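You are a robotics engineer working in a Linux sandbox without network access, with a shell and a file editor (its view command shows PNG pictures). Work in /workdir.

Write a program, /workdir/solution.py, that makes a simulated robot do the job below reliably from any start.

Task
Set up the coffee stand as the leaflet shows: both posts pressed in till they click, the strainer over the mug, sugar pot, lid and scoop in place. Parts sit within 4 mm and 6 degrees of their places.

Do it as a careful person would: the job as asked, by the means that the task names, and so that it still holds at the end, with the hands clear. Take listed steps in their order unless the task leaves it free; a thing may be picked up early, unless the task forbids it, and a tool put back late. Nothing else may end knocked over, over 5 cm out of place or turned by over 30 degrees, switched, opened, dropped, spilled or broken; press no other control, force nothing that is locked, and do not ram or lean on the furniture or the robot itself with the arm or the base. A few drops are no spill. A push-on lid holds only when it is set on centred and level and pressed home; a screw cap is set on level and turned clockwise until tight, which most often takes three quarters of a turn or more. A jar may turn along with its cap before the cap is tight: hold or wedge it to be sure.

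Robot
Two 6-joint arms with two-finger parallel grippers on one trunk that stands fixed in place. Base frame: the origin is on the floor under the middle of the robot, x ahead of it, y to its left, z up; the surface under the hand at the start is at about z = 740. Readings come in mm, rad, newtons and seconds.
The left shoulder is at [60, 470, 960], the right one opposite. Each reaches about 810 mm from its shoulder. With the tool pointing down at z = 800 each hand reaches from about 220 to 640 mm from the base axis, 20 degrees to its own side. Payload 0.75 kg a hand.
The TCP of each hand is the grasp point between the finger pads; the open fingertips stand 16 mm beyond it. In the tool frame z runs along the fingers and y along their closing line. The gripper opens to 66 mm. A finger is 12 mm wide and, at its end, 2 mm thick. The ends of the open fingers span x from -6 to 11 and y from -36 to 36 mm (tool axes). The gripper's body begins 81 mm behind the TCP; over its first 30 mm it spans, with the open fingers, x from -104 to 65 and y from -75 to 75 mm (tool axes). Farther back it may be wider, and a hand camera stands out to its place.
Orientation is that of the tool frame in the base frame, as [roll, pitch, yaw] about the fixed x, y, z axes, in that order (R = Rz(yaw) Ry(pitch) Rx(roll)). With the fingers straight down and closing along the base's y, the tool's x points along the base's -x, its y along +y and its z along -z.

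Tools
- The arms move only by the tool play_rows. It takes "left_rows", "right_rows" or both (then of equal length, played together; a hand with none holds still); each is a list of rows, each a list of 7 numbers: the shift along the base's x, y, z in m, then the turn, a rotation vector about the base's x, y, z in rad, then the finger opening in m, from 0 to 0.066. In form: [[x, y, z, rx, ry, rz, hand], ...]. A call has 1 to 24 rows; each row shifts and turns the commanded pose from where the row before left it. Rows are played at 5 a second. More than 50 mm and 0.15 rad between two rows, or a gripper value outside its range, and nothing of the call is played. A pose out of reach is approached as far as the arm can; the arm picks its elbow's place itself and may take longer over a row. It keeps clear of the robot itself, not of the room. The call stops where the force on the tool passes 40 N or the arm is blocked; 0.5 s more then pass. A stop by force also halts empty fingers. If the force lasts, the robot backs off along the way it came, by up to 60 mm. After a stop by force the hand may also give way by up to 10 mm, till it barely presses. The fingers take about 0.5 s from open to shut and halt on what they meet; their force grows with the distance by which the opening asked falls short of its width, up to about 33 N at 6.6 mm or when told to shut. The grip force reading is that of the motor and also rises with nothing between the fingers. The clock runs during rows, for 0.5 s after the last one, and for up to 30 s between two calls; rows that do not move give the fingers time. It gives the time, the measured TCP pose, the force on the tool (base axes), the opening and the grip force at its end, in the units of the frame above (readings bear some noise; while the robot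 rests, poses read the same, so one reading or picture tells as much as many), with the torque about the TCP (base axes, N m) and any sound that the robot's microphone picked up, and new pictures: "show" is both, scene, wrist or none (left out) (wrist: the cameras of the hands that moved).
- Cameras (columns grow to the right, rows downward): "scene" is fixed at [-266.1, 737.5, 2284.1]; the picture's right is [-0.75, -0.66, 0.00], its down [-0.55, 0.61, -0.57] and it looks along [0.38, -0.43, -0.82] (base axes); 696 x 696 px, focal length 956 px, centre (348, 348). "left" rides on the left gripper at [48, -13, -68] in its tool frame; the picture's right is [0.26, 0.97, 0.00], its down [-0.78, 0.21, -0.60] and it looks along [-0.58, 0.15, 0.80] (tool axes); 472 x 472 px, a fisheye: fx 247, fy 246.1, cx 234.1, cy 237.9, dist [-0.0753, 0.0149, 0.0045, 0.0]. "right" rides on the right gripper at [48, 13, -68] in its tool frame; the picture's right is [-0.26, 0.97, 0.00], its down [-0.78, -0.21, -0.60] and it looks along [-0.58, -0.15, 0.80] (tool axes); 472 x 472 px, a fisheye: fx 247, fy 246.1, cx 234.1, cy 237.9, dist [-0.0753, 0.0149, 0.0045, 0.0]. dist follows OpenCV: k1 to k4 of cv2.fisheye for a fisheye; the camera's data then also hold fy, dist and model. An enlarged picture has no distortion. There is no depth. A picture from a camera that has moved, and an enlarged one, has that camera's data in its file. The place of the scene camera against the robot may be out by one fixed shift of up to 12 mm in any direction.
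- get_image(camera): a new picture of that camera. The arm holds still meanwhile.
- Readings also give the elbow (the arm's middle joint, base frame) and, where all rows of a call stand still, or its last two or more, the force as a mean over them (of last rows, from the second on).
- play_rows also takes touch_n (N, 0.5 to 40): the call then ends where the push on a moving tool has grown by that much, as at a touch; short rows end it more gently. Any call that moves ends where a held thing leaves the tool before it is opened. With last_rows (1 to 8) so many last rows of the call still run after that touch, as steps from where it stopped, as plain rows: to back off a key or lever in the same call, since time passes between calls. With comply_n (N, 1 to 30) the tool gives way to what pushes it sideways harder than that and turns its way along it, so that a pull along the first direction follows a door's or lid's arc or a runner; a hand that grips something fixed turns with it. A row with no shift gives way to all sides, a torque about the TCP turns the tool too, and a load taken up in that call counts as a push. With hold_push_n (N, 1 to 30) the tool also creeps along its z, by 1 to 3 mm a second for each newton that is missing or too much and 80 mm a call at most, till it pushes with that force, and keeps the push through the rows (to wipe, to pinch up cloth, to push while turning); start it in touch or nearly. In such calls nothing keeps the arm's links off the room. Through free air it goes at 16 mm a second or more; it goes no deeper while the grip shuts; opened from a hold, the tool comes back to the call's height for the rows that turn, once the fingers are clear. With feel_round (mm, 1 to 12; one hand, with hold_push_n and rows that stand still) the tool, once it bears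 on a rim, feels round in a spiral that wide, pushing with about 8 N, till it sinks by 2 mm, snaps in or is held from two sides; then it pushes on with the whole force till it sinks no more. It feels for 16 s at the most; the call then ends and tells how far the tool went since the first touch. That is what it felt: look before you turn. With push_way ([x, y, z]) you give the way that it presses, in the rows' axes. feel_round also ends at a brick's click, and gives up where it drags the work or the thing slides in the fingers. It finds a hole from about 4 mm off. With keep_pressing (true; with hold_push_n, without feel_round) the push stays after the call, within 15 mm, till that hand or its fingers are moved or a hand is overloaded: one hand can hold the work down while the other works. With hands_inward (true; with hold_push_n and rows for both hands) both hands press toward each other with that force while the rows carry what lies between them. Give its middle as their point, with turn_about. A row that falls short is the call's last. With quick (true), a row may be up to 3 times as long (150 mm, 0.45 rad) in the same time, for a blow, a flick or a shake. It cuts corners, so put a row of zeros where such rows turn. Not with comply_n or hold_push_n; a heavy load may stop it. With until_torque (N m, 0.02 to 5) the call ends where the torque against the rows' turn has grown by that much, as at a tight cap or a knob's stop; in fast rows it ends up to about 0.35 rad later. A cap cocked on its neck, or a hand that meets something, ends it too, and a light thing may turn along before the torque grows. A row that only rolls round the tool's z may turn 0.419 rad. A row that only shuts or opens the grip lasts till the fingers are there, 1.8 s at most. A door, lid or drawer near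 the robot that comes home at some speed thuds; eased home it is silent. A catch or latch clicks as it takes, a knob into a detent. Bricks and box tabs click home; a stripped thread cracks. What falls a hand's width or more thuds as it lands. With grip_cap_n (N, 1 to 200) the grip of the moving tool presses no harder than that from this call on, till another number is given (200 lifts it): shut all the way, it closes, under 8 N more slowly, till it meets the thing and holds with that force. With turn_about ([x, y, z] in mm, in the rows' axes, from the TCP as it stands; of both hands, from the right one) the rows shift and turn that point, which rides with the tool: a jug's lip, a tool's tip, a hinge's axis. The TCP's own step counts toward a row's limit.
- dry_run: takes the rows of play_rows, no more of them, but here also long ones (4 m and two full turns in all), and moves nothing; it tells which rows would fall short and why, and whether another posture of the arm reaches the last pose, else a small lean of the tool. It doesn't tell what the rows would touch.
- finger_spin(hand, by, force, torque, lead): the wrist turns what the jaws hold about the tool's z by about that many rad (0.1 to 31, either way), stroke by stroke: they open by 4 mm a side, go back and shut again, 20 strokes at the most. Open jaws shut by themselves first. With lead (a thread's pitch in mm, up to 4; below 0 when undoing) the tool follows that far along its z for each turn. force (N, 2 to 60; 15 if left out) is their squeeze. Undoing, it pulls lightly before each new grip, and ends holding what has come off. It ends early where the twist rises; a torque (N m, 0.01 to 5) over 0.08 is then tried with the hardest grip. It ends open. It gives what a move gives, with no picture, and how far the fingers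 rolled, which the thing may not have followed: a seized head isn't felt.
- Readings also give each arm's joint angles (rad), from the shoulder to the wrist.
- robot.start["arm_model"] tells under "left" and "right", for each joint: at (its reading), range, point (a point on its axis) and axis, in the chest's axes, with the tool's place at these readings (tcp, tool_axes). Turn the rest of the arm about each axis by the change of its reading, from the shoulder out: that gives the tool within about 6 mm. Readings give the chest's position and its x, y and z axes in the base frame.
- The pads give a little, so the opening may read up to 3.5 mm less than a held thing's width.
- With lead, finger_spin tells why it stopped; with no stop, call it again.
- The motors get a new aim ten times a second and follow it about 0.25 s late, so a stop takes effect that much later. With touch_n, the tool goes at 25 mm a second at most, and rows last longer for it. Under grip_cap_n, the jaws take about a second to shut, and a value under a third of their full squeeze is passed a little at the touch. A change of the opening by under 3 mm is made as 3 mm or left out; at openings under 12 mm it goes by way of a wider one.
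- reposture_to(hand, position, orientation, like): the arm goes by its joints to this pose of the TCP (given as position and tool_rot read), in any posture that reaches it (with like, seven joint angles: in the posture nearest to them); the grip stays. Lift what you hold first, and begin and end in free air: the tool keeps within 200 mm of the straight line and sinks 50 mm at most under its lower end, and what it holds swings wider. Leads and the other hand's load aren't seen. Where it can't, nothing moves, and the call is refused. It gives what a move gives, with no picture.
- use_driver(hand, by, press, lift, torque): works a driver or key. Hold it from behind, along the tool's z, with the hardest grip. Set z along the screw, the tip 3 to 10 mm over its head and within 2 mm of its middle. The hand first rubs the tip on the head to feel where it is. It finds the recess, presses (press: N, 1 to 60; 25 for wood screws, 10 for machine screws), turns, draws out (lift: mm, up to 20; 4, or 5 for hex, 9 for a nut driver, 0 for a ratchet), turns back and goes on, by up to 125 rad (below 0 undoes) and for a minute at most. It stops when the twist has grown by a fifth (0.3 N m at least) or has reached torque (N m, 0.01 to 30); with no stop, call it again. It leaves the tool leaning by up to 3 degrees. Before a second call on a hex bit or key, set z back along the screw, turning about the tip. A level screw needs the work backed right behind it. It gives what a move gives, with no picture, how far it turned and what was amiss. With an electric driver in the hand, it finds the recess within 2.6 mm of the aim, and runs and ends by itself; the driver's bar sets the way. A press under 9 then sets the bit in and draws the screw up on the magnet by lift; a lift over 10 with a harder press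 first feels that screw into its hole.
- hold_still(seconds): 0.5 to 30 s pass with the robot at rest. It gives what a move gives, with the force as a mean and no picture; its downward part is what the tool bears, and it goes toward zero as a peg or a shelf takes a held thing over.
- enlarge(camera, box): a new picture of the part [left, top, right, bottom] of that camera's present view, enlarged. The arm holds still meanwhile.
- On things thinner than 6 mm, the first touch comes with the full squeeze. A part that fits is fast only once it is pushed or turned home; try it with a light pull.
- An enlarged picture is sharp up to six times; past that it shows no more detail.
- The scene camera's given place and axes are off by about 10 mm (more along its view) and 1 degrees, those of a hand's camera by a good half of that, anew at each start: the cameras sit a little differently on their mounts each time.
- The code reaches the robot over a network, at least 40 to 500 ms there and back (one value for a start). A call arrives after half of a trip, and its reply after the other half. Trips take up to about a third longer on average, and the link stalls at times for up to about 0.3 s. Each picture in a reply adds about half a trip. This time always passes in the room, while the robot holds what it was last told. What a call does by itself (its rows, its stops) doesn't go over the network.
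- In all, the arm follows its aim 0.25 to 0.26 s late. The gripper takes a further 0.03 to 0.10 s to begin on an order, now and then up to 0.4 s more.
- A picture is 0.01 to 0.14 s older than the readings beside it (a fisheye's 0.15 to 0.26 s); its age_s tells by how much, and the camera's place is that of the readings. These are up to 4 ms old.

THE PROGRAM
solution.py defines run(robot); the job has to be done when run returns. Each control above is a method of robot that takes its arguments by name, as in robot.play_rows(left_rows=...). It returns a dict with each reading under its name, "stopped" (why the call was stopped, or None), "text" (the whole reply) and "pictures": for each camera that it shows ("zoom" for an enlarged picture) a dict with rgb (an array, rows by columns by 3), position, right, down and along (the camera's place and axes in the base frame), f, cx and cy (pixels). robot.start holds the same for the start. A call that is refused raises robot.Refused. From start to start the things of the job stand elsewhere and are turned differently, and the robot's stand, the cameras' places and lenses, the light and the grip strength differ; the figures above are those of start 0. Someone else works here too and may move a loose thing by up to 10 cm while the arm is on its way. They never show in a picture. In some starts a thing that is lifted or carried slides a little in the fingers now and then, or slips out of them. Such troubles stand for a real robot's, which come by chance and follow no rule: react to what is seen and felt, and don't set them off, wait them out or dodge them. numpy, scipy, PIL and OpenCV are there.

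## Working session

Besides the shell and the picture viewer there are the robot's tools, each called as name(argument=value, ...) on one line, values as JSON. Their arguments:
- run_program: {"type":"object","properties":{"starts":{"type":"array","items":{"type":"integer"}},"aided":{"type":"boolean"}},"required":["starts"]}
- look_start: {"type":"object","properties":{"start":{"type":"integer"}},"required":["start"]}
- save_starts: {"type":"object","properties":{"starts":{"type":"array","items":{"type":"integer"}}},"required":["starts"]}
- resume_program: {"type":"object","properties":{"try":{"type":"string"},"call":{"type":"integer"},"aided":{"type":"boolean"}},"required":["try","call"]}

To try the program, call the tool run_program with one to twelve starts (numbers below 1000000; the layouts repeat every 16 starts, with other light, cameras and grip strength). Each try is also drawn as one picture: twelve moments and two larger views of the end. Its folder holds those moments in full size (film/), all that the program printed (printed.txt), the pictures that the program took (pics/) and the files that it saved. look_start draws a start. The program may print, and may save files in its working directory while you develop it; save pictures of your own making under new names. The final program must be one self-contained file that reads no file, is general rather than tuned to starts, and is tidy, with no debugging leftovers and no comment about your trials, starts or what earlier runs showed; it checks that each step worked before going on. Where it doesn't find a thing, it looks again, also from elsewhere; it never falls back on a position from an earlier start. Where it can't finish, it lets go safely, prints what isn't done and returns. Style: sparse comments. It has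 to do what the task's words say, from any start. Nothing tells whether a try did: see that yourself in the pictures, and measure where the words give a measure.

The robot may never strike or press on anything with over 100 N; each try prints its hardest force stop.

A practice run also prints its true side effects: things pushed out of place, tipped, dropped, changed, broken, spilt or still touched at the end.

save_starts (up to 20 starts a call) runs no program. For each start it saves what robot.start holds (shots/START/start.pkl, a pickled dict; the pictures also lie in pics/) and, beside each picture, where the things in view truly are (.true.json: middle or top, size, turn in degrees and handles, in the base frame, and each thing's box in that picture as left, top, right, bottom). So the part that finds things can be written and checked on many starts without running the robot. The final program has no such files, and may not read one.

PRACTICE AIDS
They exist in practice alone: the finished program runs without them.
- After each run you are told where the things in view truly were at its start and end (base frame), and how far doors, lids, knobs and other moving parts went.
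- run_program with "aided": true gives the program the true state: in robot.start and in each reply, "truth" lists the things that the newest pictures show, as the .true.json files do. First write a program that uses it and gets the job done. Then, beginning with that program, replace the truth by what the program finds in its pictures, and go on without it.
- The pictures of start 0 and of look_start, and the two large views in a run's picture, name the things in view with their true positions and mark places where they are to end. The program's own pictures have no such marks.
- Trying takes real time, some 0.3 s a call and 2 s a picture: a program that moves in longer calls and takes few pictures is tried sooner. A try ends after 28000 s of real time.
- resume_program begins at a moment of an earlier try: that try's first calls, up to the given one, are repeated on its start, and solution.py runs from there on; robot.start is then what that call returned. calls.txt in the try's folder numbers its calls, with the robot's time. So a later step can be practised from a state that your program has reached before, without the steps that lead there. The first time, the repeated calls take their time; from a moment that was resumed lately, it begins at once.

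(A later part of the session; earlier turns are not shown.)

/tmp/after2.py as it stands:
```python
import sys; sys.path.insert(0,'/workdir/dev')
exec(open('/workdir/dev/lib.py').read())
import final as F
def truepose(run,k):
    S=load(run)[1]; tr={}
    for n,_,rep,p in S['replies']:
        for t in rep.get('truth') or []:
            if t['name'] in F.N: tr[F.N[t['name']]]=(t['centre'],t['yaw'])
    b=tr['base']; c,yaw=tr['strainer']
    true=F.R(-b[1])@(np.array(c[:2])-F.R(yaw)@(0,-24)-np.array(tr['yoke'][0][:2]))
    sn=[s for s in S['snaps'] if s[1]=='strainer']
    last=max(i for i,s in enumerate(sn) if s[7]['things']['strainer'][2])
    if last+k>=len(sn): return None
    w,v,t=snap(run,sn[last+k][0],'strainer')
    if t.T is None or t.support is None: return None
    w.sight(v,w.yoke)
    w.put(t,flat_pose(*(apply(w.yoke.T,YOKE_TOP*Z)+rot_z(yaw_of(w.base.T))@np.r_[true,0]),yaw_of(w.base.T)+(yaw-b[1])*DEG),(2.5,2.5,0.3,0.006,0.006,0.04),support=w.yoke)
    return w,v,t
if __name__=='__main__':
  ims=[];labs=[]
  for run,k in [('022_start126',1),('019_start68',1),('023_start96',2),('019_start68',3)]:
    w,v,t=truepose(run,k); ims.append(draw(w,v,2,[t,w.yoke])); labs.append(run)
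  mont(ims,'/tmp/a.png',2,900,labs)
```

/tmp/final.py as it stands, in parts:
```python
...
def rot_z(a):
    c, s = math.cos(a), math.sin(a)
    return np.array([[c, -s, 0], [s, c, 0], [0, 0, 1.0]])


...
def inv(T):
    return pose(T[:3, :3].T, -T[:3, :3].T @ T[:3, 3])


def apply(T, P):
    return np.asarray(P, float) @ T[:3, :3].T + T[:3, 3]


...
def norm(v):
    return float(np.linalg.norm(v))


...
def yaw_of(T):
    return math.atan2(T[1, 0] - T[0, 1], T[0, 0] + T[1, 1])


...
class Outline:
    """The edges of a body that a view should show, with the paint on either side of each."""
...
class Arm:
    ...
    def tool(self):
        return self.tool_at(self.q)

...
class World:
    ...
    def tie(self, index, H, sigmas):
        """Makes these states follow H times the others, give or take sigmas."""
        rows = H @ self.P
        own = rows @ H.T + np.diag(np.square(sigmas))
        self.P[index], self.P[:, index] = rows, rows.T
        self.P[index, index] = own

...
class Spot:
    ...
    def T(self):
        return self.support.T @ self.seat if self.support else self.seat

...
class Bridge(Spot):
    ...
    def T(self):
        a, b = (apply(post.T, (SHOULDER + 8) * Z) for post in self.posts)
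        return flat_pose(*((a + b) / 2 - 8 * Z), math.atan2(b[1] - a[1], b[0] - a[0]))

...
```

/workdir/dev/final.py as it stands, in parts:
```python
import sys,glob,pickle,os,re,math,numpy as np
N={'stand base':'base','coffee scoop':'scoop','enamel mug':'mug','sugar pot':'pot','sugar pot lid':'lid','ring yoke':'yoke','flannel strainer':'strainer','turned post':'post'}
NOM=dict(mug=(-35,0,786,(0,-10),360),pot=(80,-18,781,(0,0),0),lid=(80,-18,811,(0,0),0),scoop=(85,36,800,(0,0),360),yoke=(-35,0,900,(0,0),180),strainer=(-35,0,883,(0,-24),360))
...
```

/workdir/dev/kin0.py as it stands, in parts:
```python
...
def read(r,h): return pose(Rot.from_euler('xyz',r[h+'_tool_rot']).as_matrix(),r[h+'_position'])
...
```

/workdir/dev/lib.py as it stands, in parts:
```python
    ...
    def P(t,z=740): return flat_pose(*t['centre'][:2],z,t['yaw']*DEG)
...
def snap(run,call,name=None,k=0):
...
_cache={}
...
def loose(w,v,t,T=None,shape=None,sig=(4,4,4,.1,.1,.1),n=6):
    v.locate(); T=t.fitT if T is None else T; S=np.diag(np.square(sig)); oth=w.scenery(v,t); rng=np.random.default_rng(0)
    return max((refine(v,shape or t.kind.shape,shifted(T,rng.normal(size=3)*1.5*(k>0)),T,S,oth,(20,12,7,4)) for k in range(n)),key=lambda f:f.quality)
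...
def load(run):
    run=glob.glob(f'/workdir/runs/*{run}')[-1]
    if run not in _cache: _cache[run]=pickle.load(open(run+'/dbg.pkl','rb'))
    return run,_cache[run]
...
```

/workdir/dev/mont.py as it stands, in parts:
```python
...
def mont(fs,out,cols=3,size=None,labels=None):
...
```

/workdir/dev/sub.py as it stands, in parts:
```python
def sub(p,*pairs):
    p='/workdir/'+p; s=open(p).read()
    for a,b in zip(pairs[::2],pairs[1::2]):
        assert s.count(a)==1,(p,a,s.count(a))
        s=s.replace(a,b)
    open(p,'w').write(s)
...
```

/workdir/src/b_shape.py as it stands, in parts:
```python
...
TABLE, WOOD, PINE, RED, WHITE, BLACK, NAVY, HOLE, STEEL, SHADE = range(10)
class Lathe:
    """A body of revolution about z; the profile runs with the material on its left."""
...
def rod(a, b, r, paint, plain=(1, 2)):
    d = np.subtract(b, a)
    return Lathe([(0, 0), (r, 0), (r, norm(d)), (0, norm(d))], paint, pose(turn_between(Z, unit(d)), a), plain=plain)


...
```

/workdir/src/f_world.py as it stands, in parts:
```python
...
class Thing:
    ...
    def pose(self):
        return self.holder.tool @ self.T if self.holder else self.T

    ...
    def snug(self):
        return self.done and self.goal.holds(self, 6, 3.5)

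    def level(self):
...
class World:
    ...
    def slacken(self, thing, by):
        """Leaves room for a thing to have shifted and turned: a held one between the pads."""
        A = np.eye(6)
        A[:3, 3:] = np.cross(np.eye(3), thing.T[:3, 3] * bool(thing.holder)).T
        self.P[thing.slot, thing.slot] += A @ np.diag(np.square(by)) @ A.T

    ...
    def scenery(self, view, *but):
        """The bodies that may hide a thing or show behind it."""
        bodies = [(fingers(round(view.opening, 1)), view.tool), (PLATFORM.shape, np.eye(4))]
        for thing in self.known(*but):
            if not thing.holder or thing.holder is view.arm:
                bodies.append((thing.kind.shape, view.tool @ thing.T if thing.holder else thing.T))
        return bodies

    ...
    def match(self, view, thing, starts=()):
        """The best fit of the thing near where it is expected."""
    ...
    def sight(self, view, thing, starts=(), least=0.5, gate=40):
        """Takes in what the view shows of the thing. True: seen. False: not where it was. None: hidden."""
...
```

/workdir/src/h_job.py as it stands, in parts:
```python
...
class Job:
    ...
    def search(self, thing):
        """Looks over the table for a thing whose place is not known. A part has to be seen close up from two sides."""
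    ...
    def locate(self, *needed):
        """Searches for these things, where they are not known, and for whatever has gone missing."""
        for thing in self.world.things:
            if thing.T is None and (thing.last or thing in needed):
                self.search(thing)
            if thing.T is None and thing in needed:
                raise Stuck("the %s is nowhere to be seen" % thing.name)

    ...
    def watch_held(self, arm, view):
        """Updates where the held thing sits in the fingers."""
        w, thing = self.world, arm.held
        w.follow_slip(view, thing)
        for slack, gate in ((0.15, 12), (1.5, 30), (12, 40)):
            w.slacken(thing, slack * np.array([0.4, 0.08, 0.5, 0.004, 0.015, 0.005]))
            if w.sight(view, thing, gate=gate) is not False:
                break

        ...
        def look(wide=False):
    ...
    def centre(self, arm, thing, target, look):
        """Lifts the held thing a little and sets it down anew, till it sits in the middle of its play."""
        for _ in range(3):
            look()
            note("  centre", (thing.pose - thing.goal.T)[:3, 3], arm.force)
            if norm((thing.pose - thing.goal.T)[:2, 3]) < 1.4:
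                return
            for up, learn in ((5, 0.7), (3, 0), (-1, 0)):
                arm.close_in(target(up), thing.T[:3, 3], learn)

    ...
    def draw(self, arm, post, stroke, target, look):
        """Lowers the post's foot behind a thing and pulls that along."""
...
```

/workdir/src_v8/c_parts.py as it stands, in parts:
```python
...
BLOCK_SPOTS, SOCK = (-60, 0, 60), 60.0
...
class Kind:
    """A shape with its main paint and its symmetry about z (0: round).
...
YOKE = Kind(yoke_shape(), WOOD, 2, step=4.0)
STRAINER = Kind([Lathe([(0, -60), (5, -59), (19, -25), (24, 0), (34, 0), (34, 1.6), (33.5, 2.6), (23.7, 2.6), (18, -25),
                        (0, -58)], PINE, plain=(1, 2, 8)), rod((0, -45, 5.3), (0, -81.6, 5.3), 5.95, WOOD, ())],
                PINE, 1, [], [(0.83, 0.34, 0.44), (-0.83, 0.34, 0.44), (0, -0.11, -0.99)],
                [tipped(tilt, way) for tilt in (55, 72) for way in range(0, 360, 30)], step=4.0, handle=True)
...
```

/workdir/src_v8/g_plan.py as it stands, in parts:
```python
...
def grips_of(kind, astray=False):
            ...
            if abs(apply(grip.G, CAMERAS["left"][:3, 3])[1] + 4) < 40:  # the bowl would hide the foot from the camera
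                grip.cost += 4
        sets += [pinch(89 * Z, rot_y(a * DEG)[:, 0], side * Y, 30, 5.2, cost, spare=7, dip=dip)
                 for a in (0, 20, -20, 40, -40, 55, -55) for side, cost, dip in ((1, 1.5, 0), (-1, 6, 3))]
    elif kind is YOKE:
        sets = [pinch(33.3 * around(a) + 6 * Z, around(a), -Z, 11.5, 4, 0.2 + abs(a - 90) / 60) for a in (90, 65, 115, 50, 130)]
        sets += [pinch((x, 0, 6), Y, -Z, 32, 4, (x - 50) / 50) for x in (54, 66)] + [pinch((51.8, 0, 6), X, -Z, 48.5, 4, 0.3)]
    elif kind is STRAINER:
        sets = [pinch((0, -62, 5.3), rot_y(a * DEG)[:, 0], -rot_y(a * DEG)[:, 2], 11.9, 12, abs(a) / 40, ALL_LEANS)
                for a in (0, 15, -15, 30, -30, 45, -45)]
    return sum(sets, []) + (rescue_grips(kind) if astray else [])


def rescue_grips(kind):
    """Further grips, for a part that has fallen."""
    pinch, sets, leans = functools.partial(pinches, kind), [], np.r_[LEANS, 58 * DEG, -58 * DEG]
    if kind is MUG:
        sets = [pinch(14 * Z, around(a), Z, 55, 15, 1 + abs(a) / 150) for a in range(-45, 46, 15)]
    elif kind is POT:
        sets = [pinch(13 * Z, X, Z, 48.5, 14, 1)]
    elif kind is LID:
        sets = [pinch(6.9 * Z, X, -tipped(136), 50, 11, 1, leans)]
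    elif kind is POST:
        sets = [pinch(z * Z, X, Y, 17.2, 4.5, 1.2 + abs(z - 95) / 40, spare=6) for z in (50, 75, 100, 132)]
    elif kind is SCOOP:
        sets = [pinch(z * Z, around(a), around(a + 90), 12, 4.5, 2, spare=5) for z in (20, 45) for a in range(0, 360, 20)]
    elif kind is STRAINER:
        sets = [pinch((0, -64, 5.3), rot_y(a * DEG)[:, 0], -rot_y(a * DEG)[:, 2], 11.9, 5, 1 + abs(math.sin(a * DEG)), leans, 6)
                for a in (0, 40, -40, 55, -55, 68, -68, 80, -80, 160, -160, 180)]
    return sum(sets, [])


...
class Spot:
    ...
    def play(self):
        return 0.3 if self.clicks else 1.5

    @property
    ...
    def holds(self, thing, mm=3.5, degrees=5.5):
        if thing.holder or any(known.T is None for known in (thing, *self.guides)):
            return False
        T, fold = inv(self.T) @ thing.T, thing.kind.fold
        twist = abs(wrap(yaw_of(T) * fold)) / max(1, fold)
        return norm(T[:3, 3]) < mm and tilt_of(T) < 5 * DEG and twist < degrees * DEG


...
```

View /tmp/a.png

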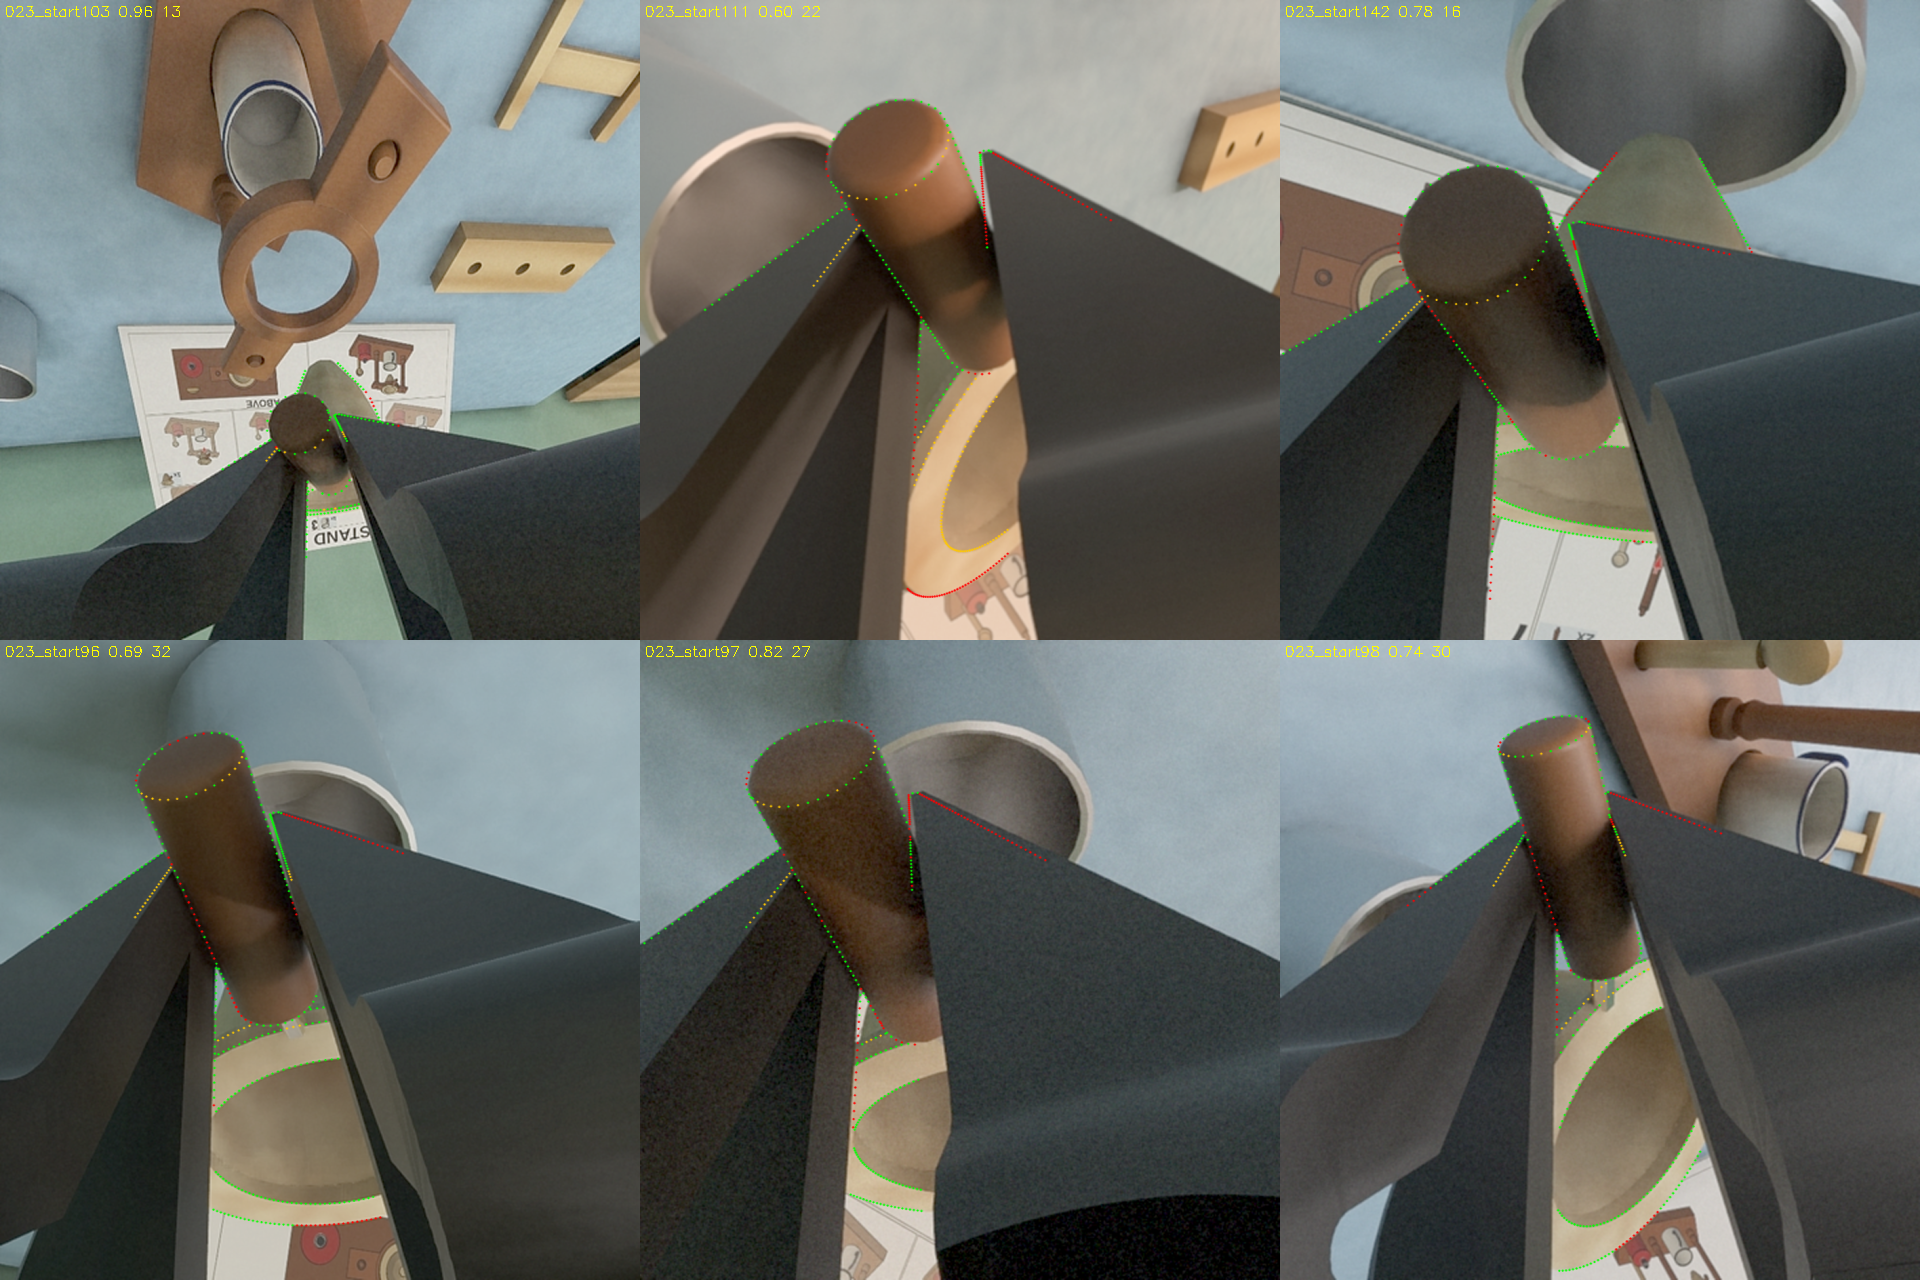

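```bash
cd /workdir; export OMP_NUM_THREADS=1 OPENBLAS_NUM_THREADS=1; cp -r src src_v9; python3 - <<'E'
exec(open('dev/sub.py').read())
sub('src/c_parts.py','''STRAINER = Kind([Lathe([(0, -60), (5, -59), (19, -25), (24, 0), (34, 0), (34, 1.6), (33.5, 2.6), (23.7, 2.6), (18, -25),
                        (0, -58)], PINE, plain=(1, 2, 8)), rod((0, -45, 5.3), (0, -81.6, 5.3), 5.95, WOOD, ())],''',
'''STRAINER = Kind([Lathe([(0, -60), (7.7, -56.7), (18.2, -36), (25.3, 1.2), (33.7, 1.2), (33.7, 4.2), (24.1, 4.2), (17, -36),
                        (0, -58)], PINE, plain=(1, 2, 7)), rod((0, -45, 7), (0, -81.8, 7), 5.9, WOOD, ())],''')
sub('src/g_plan.py','(0, -62, 5.3)','(0, -62, 7)','(0, -64, 5.3)','(0, -64, 7)')
E
grep -n "5\.3" src/*.py; python3 /tmp/after.py 023 022 019
```

```text
src/c_parts.py:42:    holes = [(*MUG_SPOT, 28.7, BASE_TOP - RECESS), (*POT_SPOT, 25.3, BASE_TOP - RECESS),
src/c_parts.py:75:STRAINER = Kind([Lathe([(0, -60), (7.7, -56.7), (18.2, -36), (25.3, 1.2), (33.7, 1.2), (33.7, 4.2), (24.1, 4.2), (17, -36),
src/e_arm.py:118:        return np.array(sag) / 1000, np.array([2.3, 5.2 + 10.5 * upper + 7.7 * fore, 5.3, 2, 2.5, 2]) / 1000
023_start100 | [ 0.6 -3.2] | [-0.3 -1.7] q0.87 c271 yq0.99 | [-0.3 -2.5] q0.96 c96 yq0.98 | [-0.7 -2.9] q0.94 c93 yq0.94
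023_start103 | [-0.6 -0.2] | [-0.6 -0.1] q0.97 c180 yq0.94 | [-0.4 -0.7] q0.94 c81 yq0.94 | [-0.7 -1.2] q0.94 c80 yq0.93
023_start107 | [-0.8 -1.2] | [-1.  -0.5] q0.82 c157 yq0.98 | [-1.1 -1.2] q0.96 c78 yq0.89 | [-1.6 -2.1] q0.90 c14 yq0.99
023_start111 | [-0.1  1.4] | [0.1 1.7] q0.94 c116 yq0.97 | [-0.7  1.6] q0.91 c42 yq0.92 | [-0.7  1.4] q0.74 c68 yq0.95
023_start124 | [ 0.7 -1.5] | [ 0.8 -1.6] q0.85 c148 yq0.91 | [ 0.3 -2.2] q0.95 c83 yq0.98 | [ 0.9 -2.2] q0.95 c49 yq0.98
023_start142 | [-0.9 -0.7] | [-1.3  0.6] q0.93 c192 yq0.99 | [-1.5 -0.2] q0.98 c97 yq0.95 |   none
023_start96 | [ 0.3 -0.7] | [0.1 0.1] q0.94 c137 yq0.95 | [-0.2 -0.3] q0.98 c113 yq0.94 | [-0.  -0.4] q0.92 c65 yq0.92
023_start97 | [-0.5 -0.2] | [-0.4  0.5] q0.94 c124 yq1.00 | [-0.3  0.4] q0.88 c112 yq0.95 | [-0.3  0.4] q0.88 c112 yq0.95
023_start98 | [1.5 0.4] | [0.6 0.5] q0.94 c154 yq0.98 | [0.9 0.3] q0.95 c108 yq0.96 | [0.2 0.7] q0.94 c66 yq0.96
023_start99 | [ 2.6 -0.2] | [ 2.2 -0.3] q0.93 c119 yq0.90 | [ 1.3 -0.5] q0.96 c49 yq0.98 | [1.7 0. ] q0.84 c67 yq0.95
022_start126 | [-0.7  0.3] | [-0.  2.] q0.92 c203 yq0.93 | [-0.4  1.1] q0.99 c101 yq0.96 |   none
022_start142 | [3.5 0.1] | [2.6 0.7] q0.93 c191 yq0.97 | [ 2.7 -0. ] q0.95 c148 yq0.99 | [2.5 0.2] q0.98 c99 yq0.92
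022_start80 | [-0.8  2. ] | [-1.1  2.3] q0.94 c156 yq0.97 | [-1.3  2.2] q0.98 c107 yq0.93 | [-1.1  2. ] q0.93 c64 yq0.96
022_start82 | [-0.5  1.3] | [-1.3  2.2] q0.92 c163 yq0.96 | [-1.2  2. ] q0.90 c104 yq0.96 | [-1.7  2.4] q0.96 c66 yq0.95
022_start85 | [-0.2  2. ] | [0.2 2.5] q0.93 c127 yq0.97 | [0.5 2.8] q0.90 c118 yq0.94 | [-0.3  2.9] q0.98 c37 yq0.91
022_start86 | [-0.1 -0.2] | [ 0.3 -0.6] q0.90 c127 yq0.88 | [ 0.5 -1. ] q0.90 c31 yq0.97 | [ 1.  -0.9] q0.88 c117 yq0.89
022_start88 | [ 1.7 -0.7] | [ 2.  -1.2] q0.89 c97 yq0.90 | [ 1.2 -1.4] q0.90 c87 yq0.95 | [ 1.2 -1.6] q0.92 c65 yq0.97
022_start89 | [-2.2 -0.3] | [-1.9 -0.4] q0.87 c111 yq0.86 | [-0.9 -0.4] q0.93 c118 yq0.86 | [-0.9 -0.2] q0.93 c86 yq0.90
022_start91 | [-0.3 -0.1] | [ 0.2 -0.3] q0.89 c155 yq0.96 | [ 0.1 -0.8] q0.98 c73 yq0.89 | [-0.5 -1.8] q0.96 c28 yq1.00
022_start93 | [-0.8  1.9] | [-0.4  2.4] q0.90 c142 yq0.93 | [-0.9  2.2] q0.86 c32 yq0.94 | [-0.8  2.7] q0.97 c54 yq0.95
019_start65 | [-1.6  0.7] | [-1.5  1.2] q0.92 c125 yq0.94 | [-1.6  1. ] q0.97 c120 yq0.92 | [-1.5  1.2] q0.91 c108 yq0.96
019_start66 | [-1.3 -1.5] | [-1.1 -0.6] q0.92 c161 yq0.93 | [-0.8 -1.1] q0.96 c111 yq0.96 | [-1.5 -0.8] q0.94 c57 yq0.95
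019_start67 | [-0.1  0.3] | [-0.7  0.5] q0.96 c162 yq0.95 | [-1. -0.] q0.95 c43 yq0.96 | [-1.1  0.7] q0.95 c67 yq0.94
019_start68 | [-1.  -1.1] | [-1.8  0.6] q0.89 c206 yq0.99 | [-2.  -0.4] q0.93 c99 yq0.97 | [-2.5 -0.8] q0.95 c89 yq0.93
019_start70 | [-2.8  0.3] | [-1.9  0.4] q0.95 c136 yq0.99 | [-2.5 -0.1] q0.91 c26 yq0.99 | [-1.6 -0.4] q0.88 c116 yq0.93
019_start71 | [-1.5 -0.5] | [-2.  -0.4] q0.83 c140 yq0.95 | [-2.1 -0.5] q0.87 c76 yq0.94 | [-2.5 -0.7] q0.93 c82 yq0.89
019_start72 | [0.7 1.2] | [0.6 1.2] q0.88 c117 yq0.97 | [0.1 1. ] q0.90 c88 yq0.93 | [0.1 0.9] q0.94 c62 yq0.98
019_start74 | [0.6 2.4] | [0.3 2.3] q0.83 c112 yq0.87 | [0.5 2.3] q0.92 c102 yq0.96 | [0.8 2.3] q0.97 c74 yq0.93
019_start76 | [1.9 2.6] | [1.4 2.3] q0.95 c121 yq0.92 | [0.6 1.5] q0.88 c84 yq0.93 | [1.6 1.5] q0.98 c53 yq0.99
019_start77 | [-1.6 -2.1] | [-1.5 -1.7] q0.97 c131 yq0.95 | [-2.3 -1.6] q0.90 c29 yq0.95 | [-2.  -0.9] q0.98 c43 yq0.99
019_start78 | [ 0.1 -0.5] | [ 0.3 -0.2] q0.97 c171 yq0.99 | [ 0.2 -0.7] q0.98 c104 yq0.94 |   none
019_start79 | [ 0.2 -1.7] | [ 0.8 -1.4] q0.93 c162 yq0.98 | [-0.5 -1.9] q0.85 c35 yq0.87 | [ 0.1 -2. ] q0.91 c70 yq0.96
1 32 [-0.07  0.38] [0.48 0.56] [0.94 1.72]
2 32 [-0.28  0.01] [0.58 0.52] [1.28 1.08]
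3 29 [-0.32 -0.04] [0.7  0.69] [1.45 1.74]
```

```bash
cd /workdir; export OMP_NUM_THREADS=1 OPENBLAS_NUM_THREADS=1; cat > /tmp/held.py <<'E'
exec(open('/tmp/after2.py').read().split("if __name__")[0])
def note(*a): print('   ',*a)
def replay(run,verbose=False):
    S=load(run)[1]; sn=[s for s in S['snaps'] if s[1]=='strainer']
    last=max(i for i,s in enumerate(sn) if s[7]['things']['strainer'][2]); first=last
    while sn[first-1][7]['things']['strainer'][2]: first-=1
    calls=sorted({s[0] for s in sn[first:last+1]}); T=P=None; o=[]; ims=[]
    for c in calls:
        w,v,t=snap(run,c,'strainer'); t.grip=None
        if T is None:
            t.T=t.T@pose(p=-1.7*Z)
        else:
            t.T=T; w.tie(t.slot,np.zeros((6,len(w.P))),np.zeros(6)); w.P[t.slot,t.slot]=P
        j=Job.__new__(Job); j.world=w; j.watch_held(v.arm,v); T,P=t.T,w.P[t.slot,t.slot].copy()
        tr=[x for x in S['replies'][c-1][2].get('truth') or [] if x['name']=='flannel strainer']; ty=[x for x in S['replies'][c-1][2].get('truth') or [] if x['name']=='ring yoke']
        v.locate(); e=''
        if tr and ty:
            e=apply(v.tool@t.T,(0,-24,-23.5))-tr[0]['centre']-(apply(w.yoke.T,(0,0,6))-ty[0]['centre']); e=rot_z(-yaw_of(w.base.T))@e; E=e
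        o.append(f'{t.quality:.2f}')
        if verbose: print(c,f'{t.quality:.2f}',t.fit.cover,e); ims.append(draw(w,v,2,[t]))
    print(run,' '.join(o[-9:]),E.round(1)); _cache.clear(); return ims
if len(sys.argv)>2:
    for p in sys.argv[1:]:
        for r in sorted(glob.glob(f'/workdir/runs/{p}*')): replay(r.split('/')[-1])
else:
    ims=replay(sys.argv[1],True); mont(ims[:2]+ims[-7:],'/tmp/a.png',3,600,['']*9)
E
python3 /tmp/held.py 023_start100;  python3 /tmp/held.py 023 022
```

```text
666 0.56 231.7625 [-2.78  0.78 -0.55]
668 0.86 86.3425 [ 0.38  1.11 -2.28]
669 0.75 186.06 [ 0.04  0.84 -0.6 ]
672 0.76 169.54500000000002 [-0.21  1.17  0.6 ]
674 0.72 135.60750000000002 [-0.1   1.37  0.44]
677 0.73 112.1525 [-0.24  1.12 -0.46]
680 0.68 111.8025 [-0.09  2.82 -0.42]
684 0.69 102.6625 [0.03 6.33 1.55]
688 0.66 100.6625 [-0.61 11.44  1.5 ]
693 0.66 102.6625 [-0.15  7.13  0.43]
023_start100 0.86 0.75 0.76 0.72 0.73 0.68 0.69 0.66 0.66 [-0.2  7.1  0.4]
023_start100 0.86 0.75 0.76 0.72 0.73 0.68 0.69 0.66 0.66 [-0.2  7.1  0.4]
    SLIP strainer [-1.   -0.18  4.04 -3.63  2.12 -0.74] 0.30 0.92
023_start103 0.73 0.98 0.89 0.88 0.86 0.90 0.93 0.93 0.94 [1.3 0.6 1.4]
023_start107 0.91 0.94 0.84 0.84 0.92 0.92 0.84 0.80 [ 0.4  0.8 -0.2]
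    SLIP strainer [-0.43  0.01  4.08 -3.16 -0.7  -0.32] 0.45 0.92
023_start111 0.93 0.86 0.88 0.92 0.94 0.93 0.93 0.91 0.91 [ 0.8 -0.7  1.2]
023_start124 0.94 0.92 0.90 0.90 0.91 0.89 0.89 0.91 0.92 [-1.4  0.3 -0.7]
023_start142 0.82 0.87 0.88 0.87 0.88 0.88 0.88 0.82 0.81 [-0.2 -0.4 -0.3]
    SLIP strainer [ 0.36 -0.03  0.35 -1.7   3.63 -0.42] 0.54 0.90
    SLIP strainer [-0.03 -0.66  3.74  1.9  -2.49 -0.58] 0.54 0.87
023_start96 0.68 0.88 0.83 0.77 0.76 0.86 0.84 0.86 [ 0.8 -1.1  1.1]
    SLIP strainer [ 0.29  0.03  2.2   1.88 -1.19 -0.2 ] 0.69 0.89
023_start97 0.80 0.89 0.85 0.92 0.93 0.94 0.89 0.93 [0.8 0.4 1.3]
    SLIP strainer [ 0.81  1.32 -0.47  1.33  0.6   2.12] 0.73 0.92
023_start98 0.72 0.88 0.92 0.80 0.66 0.69 0.68 0.69 [-0.7 -0.4  0.3]
023_start99 0.80 0.78 0.80 0.79 0.69 0.77 0.86 0.69 0.77 [-0.9  0.8 -1.7]
022_start126 0.74 0.95 0.90 0.88 0.67 0.79 0.79 [0.7 1.5 0.2]
    SLIP strainer [ 0.08 -1.32 -0.68 -0.29  3.23 -1.04] 0.66 0.85
022_start142 0.77 0.91 0.87 0.79 0.87 0.88 0.80 [-0.4 -0.1 -1.4]
    SLIP strainer [-0.18  1.24  0.56 -2.    4.13  0.97] 0.54 0.95
022_start80 0.60 0.94 0.88 0.88 0.90 0.92 0.83 [-0.4  0.1  1.3]
022_start82 0.72 0.96 0.91 0.81 0.76 0.70 0.64 [-0.9  0.4  0.3]
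022_start85 0.89 0.84 0.81 0.79 0.89 0.91 0.92 0.92 0.92 [0.8 0.1 0.5]
    SLIP strainer [ 2.29  1.68  0.82  3.74 -4.94 -1.31] 0.73 0.89
    SLIP strainer [-2.77 -1.64  0.36 -4.56  8.93  1.28] 0.60 0.89
022_start86 0.84 0.90 0.69 0.89 0.84 0.83 0.86 0.91 0.87 [ 0.4 -1.9  0.5]
022_start88 0.88 0.90 0.94 0.97 0.92 0.97 0.93 0.95 0.95 [-2.4  0.5  3.2]
022_start89 0.88 0.91 0.92 0.94 0.95 0.93 0.97 [ 0.6 -0.  -1. ]
022_start91 0.86 0.85 0.81 0.84 0.92 0.92 0.89 [ 0.8 -0.  -0.9]
022_start93 0.75 0.84 0.80 0.73 0.91 0.91 0.84 [ 0.5  0.8 -0.2]
```

View /tmp/a.png

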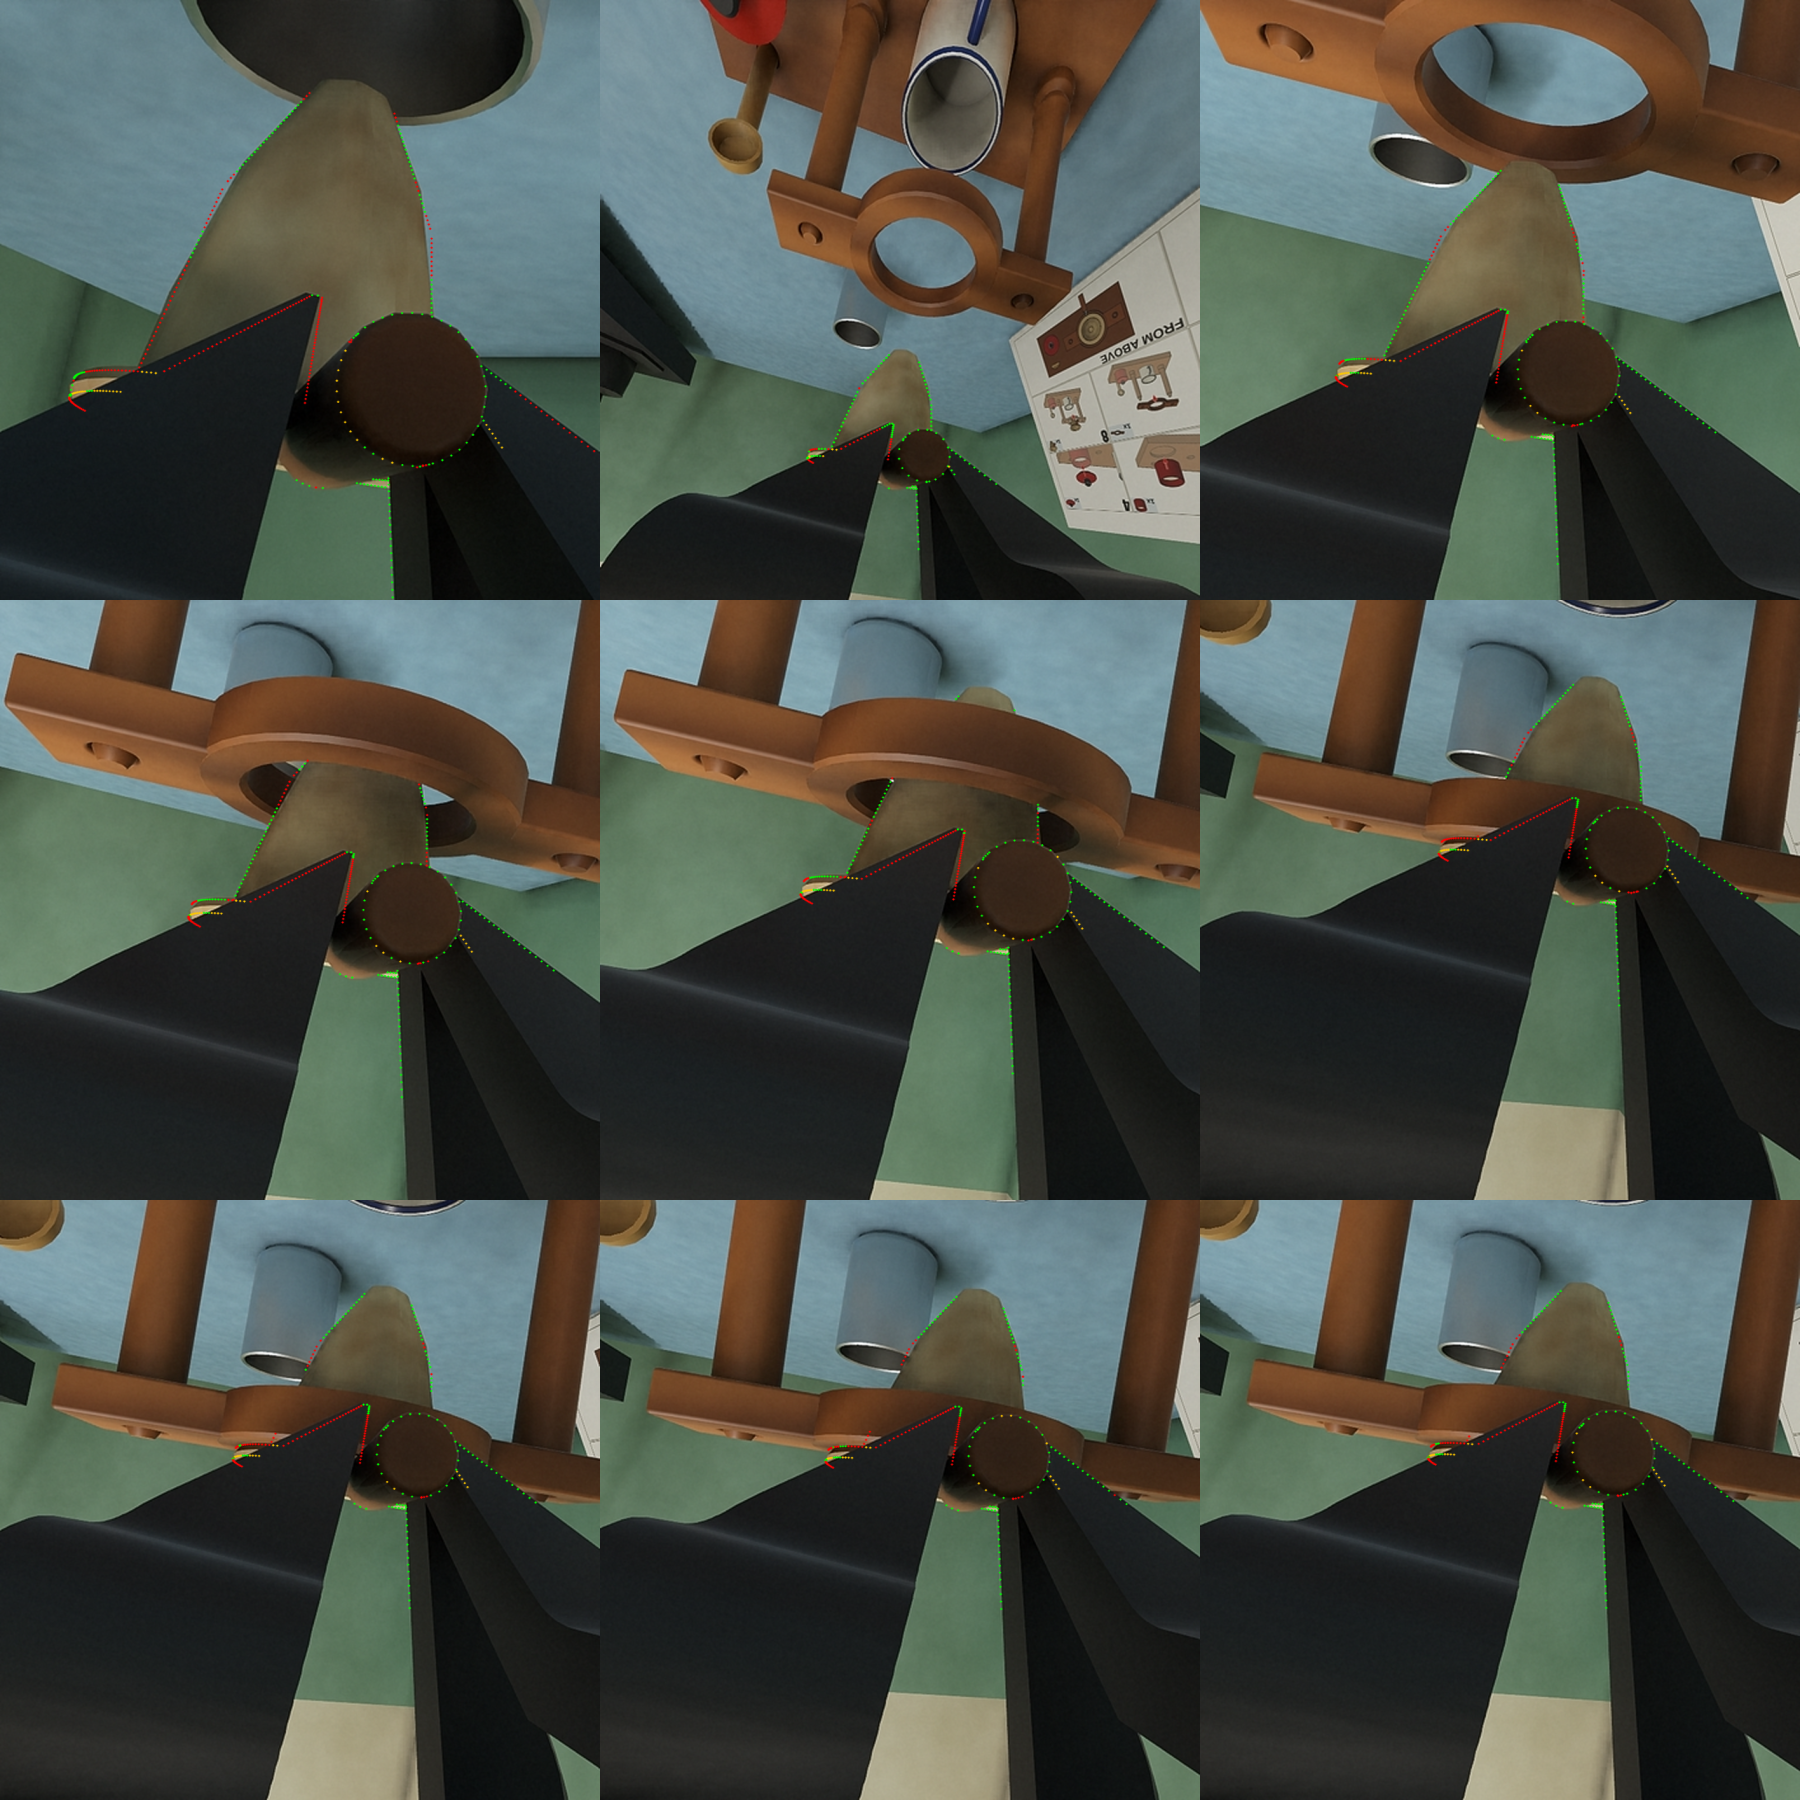

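```bash
cd /workdir; export OMP_NUM_THREADS=1 OPENBLAS_NUM_THREADS=1; cat > /tmp/sock.py <<'E'
exec(open('/tmp/after2.py').read().split("if __name__")[0])
runs=[r.split('/')[-1] for p in ('023','022','019','018') for r in sorted(glob.glob(f'/workdir/runs/{p}*'))]
pts=[]
for run in runs:
    S=load(run)[1]; sn=[s for s in S['snaps'] if s[1]=='strainer' and s[9] and s[0]>100]
    for c in sorted({s[0] for s in sn})[-14::2]:
        w,v,t=snap(run,c,'strainer'); v.locate(); e=apply(inv(t.fitT),v.eye)
        if e[2]>0.8*math.hypot(e[0],e[1]): continue
        f=loose(w,v,t,t.fitT@pose(p=-1.7*Z),sig=(2,2,2,.05,.05,.05),n=2)
        if f.quality<0.7: continue
        o=Outline(v,t.kind.shape,f.T,w.scenery(v,t)); k=(o.L[:,2]<0)&(o.outward!=0)
        if k.sum()<10: continue
        o.search(12); m,tr=o.match(f.T,6.); d=np.linalg.norm(apply(f.T,o.L)-v.eye,axis=1)/v.f
        k&=tr>0.3
        pts+=list(zip(o.L[k,2],np.hypot(*o.L[k,:2].T),(m*o.outward*d)[k]))
    _cache.clear()
p=np.array(pts); print(len(p))
for z in range(-60,0,3):
    k=(p[:,0]>=z)&(p[:,0]<z+3)
    if k.sum()>3: print(z+1.5,k.sum(),p[k,1].mean().round(1),np.median(p[k,2]).round(2),np.std(p[k,2]).round(2))
E
python3 /tmp/sock.py
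```

```text
942
-55.5 114 8.4 -0.06 0.22
-52.5 124 9.9 0.03 0.27
-49.5 120 11.3 0.14 0.29
-46.5 120 12.8 0.24 0.31
-43.5 111 14.4 0.27 0.3
-40.5 84 15.9 0.07 0.31
-37.5 79 17.4 -0.44 0.36
-34.5 41 18.5 -0.89 0.4
-31.5 39 19.1 -0.57 0.32
-28.5 25 19.6 -0.24 0.42
-25.5 21 20.2 -0.13 0.33
-22.5 16 20.8 0.0 0.3
-19.5 11 21.3 0.02 0.26
-16.5 12 21.9 0.15 0.29
-13.5 12 22.5 0.29 0.26
-10.5 5 23.1 0.41 0.26
-7.5 4 23.7 -0.01 0.37
-4.5 4 24.2 0.28 0.35
```

```bash
cd /workdir; export OMP_NUM_THREADS=1 OPENBLAS_NUM_THREADS=1; python3 - <<'E'
exec(open('dev/sub.py').read())
sub('src/c_parts.py','''[(0, -60), (7.7, -56.7), (18.2, -36), (25.3, 1.2), (33.7, 1.2), (33.7, 4.2), (24.1, 4.2), (17, -36),
                        (0, -58)], PINE, plain=(1, 2, 7))''','''[(0, -60), (7.4, -57.2), (15.5, -42), (20.5, -24), (25.6, 1.2), (33.7, 1.2), (33.7, 4.2), (24.1, 4.2),
                        (16, -36), (0, -58)], PINE, plain=(1, 2, 3, 8))''')
sub('src/g_plan.py','''        return 0.3 if self.clicks else 1.5
''','''        return 0.3 if self.clicks else 3.5 if self.depth == SOCK else 1.5
''')
sub('src/f_world.py','''        return self.done and self.goal.holds(self, 6, 3.5)
''','''        return self.done and self.goal.holds(self, 2.7 if self.kind is STRAINER else 6, 3.5)
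''')
sub('src/h_job.py','''        for _ in range(3):
            look()
            note("  centre", (thing.pose - thing.goal.T)[:3, 3], arm.force)
            if norm((thing.pose - thing.goal.T)[:2, 3]) < 1.4:
                return
''','''        for _ in range(3):
            look()
            note("  centre", (thing.pose - thing.goal.T)[:3, 3], arm.force)
            if not 1.4 < norm((thing.pose - thing.goal.T)[:2, 3]) < 4.8 or thing.quality < 0.6:
                return
''','''        for slack, gate in ((0.15, 12), (1.5, 30), (12, 40)):
            w.slacken(thing, slack * np.array([0.4, 0.08, 0.5, 0.004, 0.015, 0.005]))
            if w.sight(view, thing, gate=gate) is not False:
''','''        for slack, least, gate in ((0.15, 0.5, 12), (1.5, 0.5, 30), (12, 0.56, 40)):
            w.slacken(thing, slack * np.array([0.4, 0.08, 0.5, 0.004, 0.015, 0.005]))
            if w.sight(view, thing, least=least, gate=gate) is not False:
''')
E
python3 /tmp/held.py 023 022; python3 /tmp/after.py 023 022 019 | tail -3
```

```text
023_start100 0.89 0.87 0.89 0.85 0.83 0.74 0.75 0.72 0.77 [-0.3  7.7  0.4]
    SLIP strainer [-0.98 -0.19  4.02 -3.66  2.02 -0.73] 0.35 0.94
023_start103 0.79 0.99 0.95 0.94 0.94 0.90 0.94 0.93 0.94 [1.1 0.6 1.4]
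023_start107 0.91 0.94 0.84 0.84 0.92 0.90 0.84 0.80 [ 0.4  0.9 -0.3]
    SLIP strainer [-0.45  0.02  4.08 -3.16 -0.69 -0.33] 0.46 0.92
023_start111 0.93 0.85 0.87 0.91 0.93 0.93 0.93 0.91 0.91 [ 0.8 -0.7  1.2]
023_start124 0.94 0.92 0.89 0.90 0.91 0.89 0.89 0.90 0.92 [-1.4  0.4 -0.7]
    SLIP strainer [ 0.27 -0.53 -1.19 -0.89  1.85 -0.62] 0.69 0.86
023_start142 0.84 0.87 0.88 0.86 0.87 0.86 0.85 0.82 0.81 [-0.2 -0.4 -0.3]
    SLIP strainer [ 0.38 -0.04  0.31 -1.73  3.68 -0.42] 0.54 0.90
    SLIP strainer [ 0.02 -0.61  3.68  1.86 -2.54 -0.54] 0.53 0.90
023_start96 0.67 0.88 0.81 0.76 0.76 0.86 0.84 0.86 [ 0.7 -1.1  1.1]
    SLIP strainer [ 0.3   0.04  2.19  1.89 -1.2  -0.21] 0.70 0.89
023_start97 0.80 0.89 0.84 0.92 0.92 0.93 0.89 0.92 [0.8 0.4 1.3]
    SLIP strainer [ 0.81  1.32 -0.46  1.33  0.6   2.13] 0.72 0.92
023_start98 0.72 0.88 0.92 0.80 0.66 0.69 0.68 0.69 [-0.7 -0.4  0.3]
023_start99 0.80 0.90 0.87 0.87 0.79 0.83 0.83 0.73 0.89 [-3.4  0.2 -3.8]
022_start126 0.81 0.96 0.95 0.90 0.83 0.82 0.83 [0.6 1.4 0.3]
    SLIP strainer [-0.09 -1.26 -0.64 -0.2   3.47 -0.93] 0.66 0.87
022_start142 0.80 0.91 0.88 0.81 0.86 0.87 0.81 [-0.4 -0.  -1.4]
    SLIP strainer [-0.18  1.24  0.56 -2.    4.13  0.97] 0.54 0.95
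022_start80 0.60 0.94 0.88 0.88 0.90 0.92 0.83 [-0.4  0.1  1.3]
022_start82 0.70 0.96 0.92 0.81 0.77 0.70 0.64 [-0.9  0.4  0.3]
022_start85 0.89 0.85 0.84 0.80 0.91 0.91 0.92 0.92 0.92 [0.7 0.1 0.4]
    SLIP strainer [ 2.25  1.65  0.91  3.71 -4.76 -1.29] 0.73 0.89
    SLIP strainer [-2.91 -1.85  0.08 -4.27  7.71  1.51] 0.61 0.89
022_start86 0.84 0.91 0.66 0.89 0.85 0.83 0.86 0.91 0.87 [ 0.4 -1.9  0.5]
022_start88 0.88 0.90 0.94 0.97 0.92 0.96 0.93 0.95 0.95 [-2.4  0.5  3.2]
022_start89 0.88 0.91 0.92 0.94 0.95 0.93 0.97 [ 0.6 -0.  -1. ]
022_start91 0.87 0.84 0.82 0.84 0.93 0.92 0.89 [ 0.8 -0.  -0.9]
022_start93 0.75 0.84 0.79 0.74 0.91 0.91 0.84 [ 0.5  0.8 -0.2]
1 32 [-0.06  0.36] [0.48 0.58] [0.94 1.73]
2 32 [-0.28  0.01] [0.58 0.52] [1.27 1.08]
3 29 [-0.32 -0.03] [0.69 0.71] [1.42 1.7 ]
```

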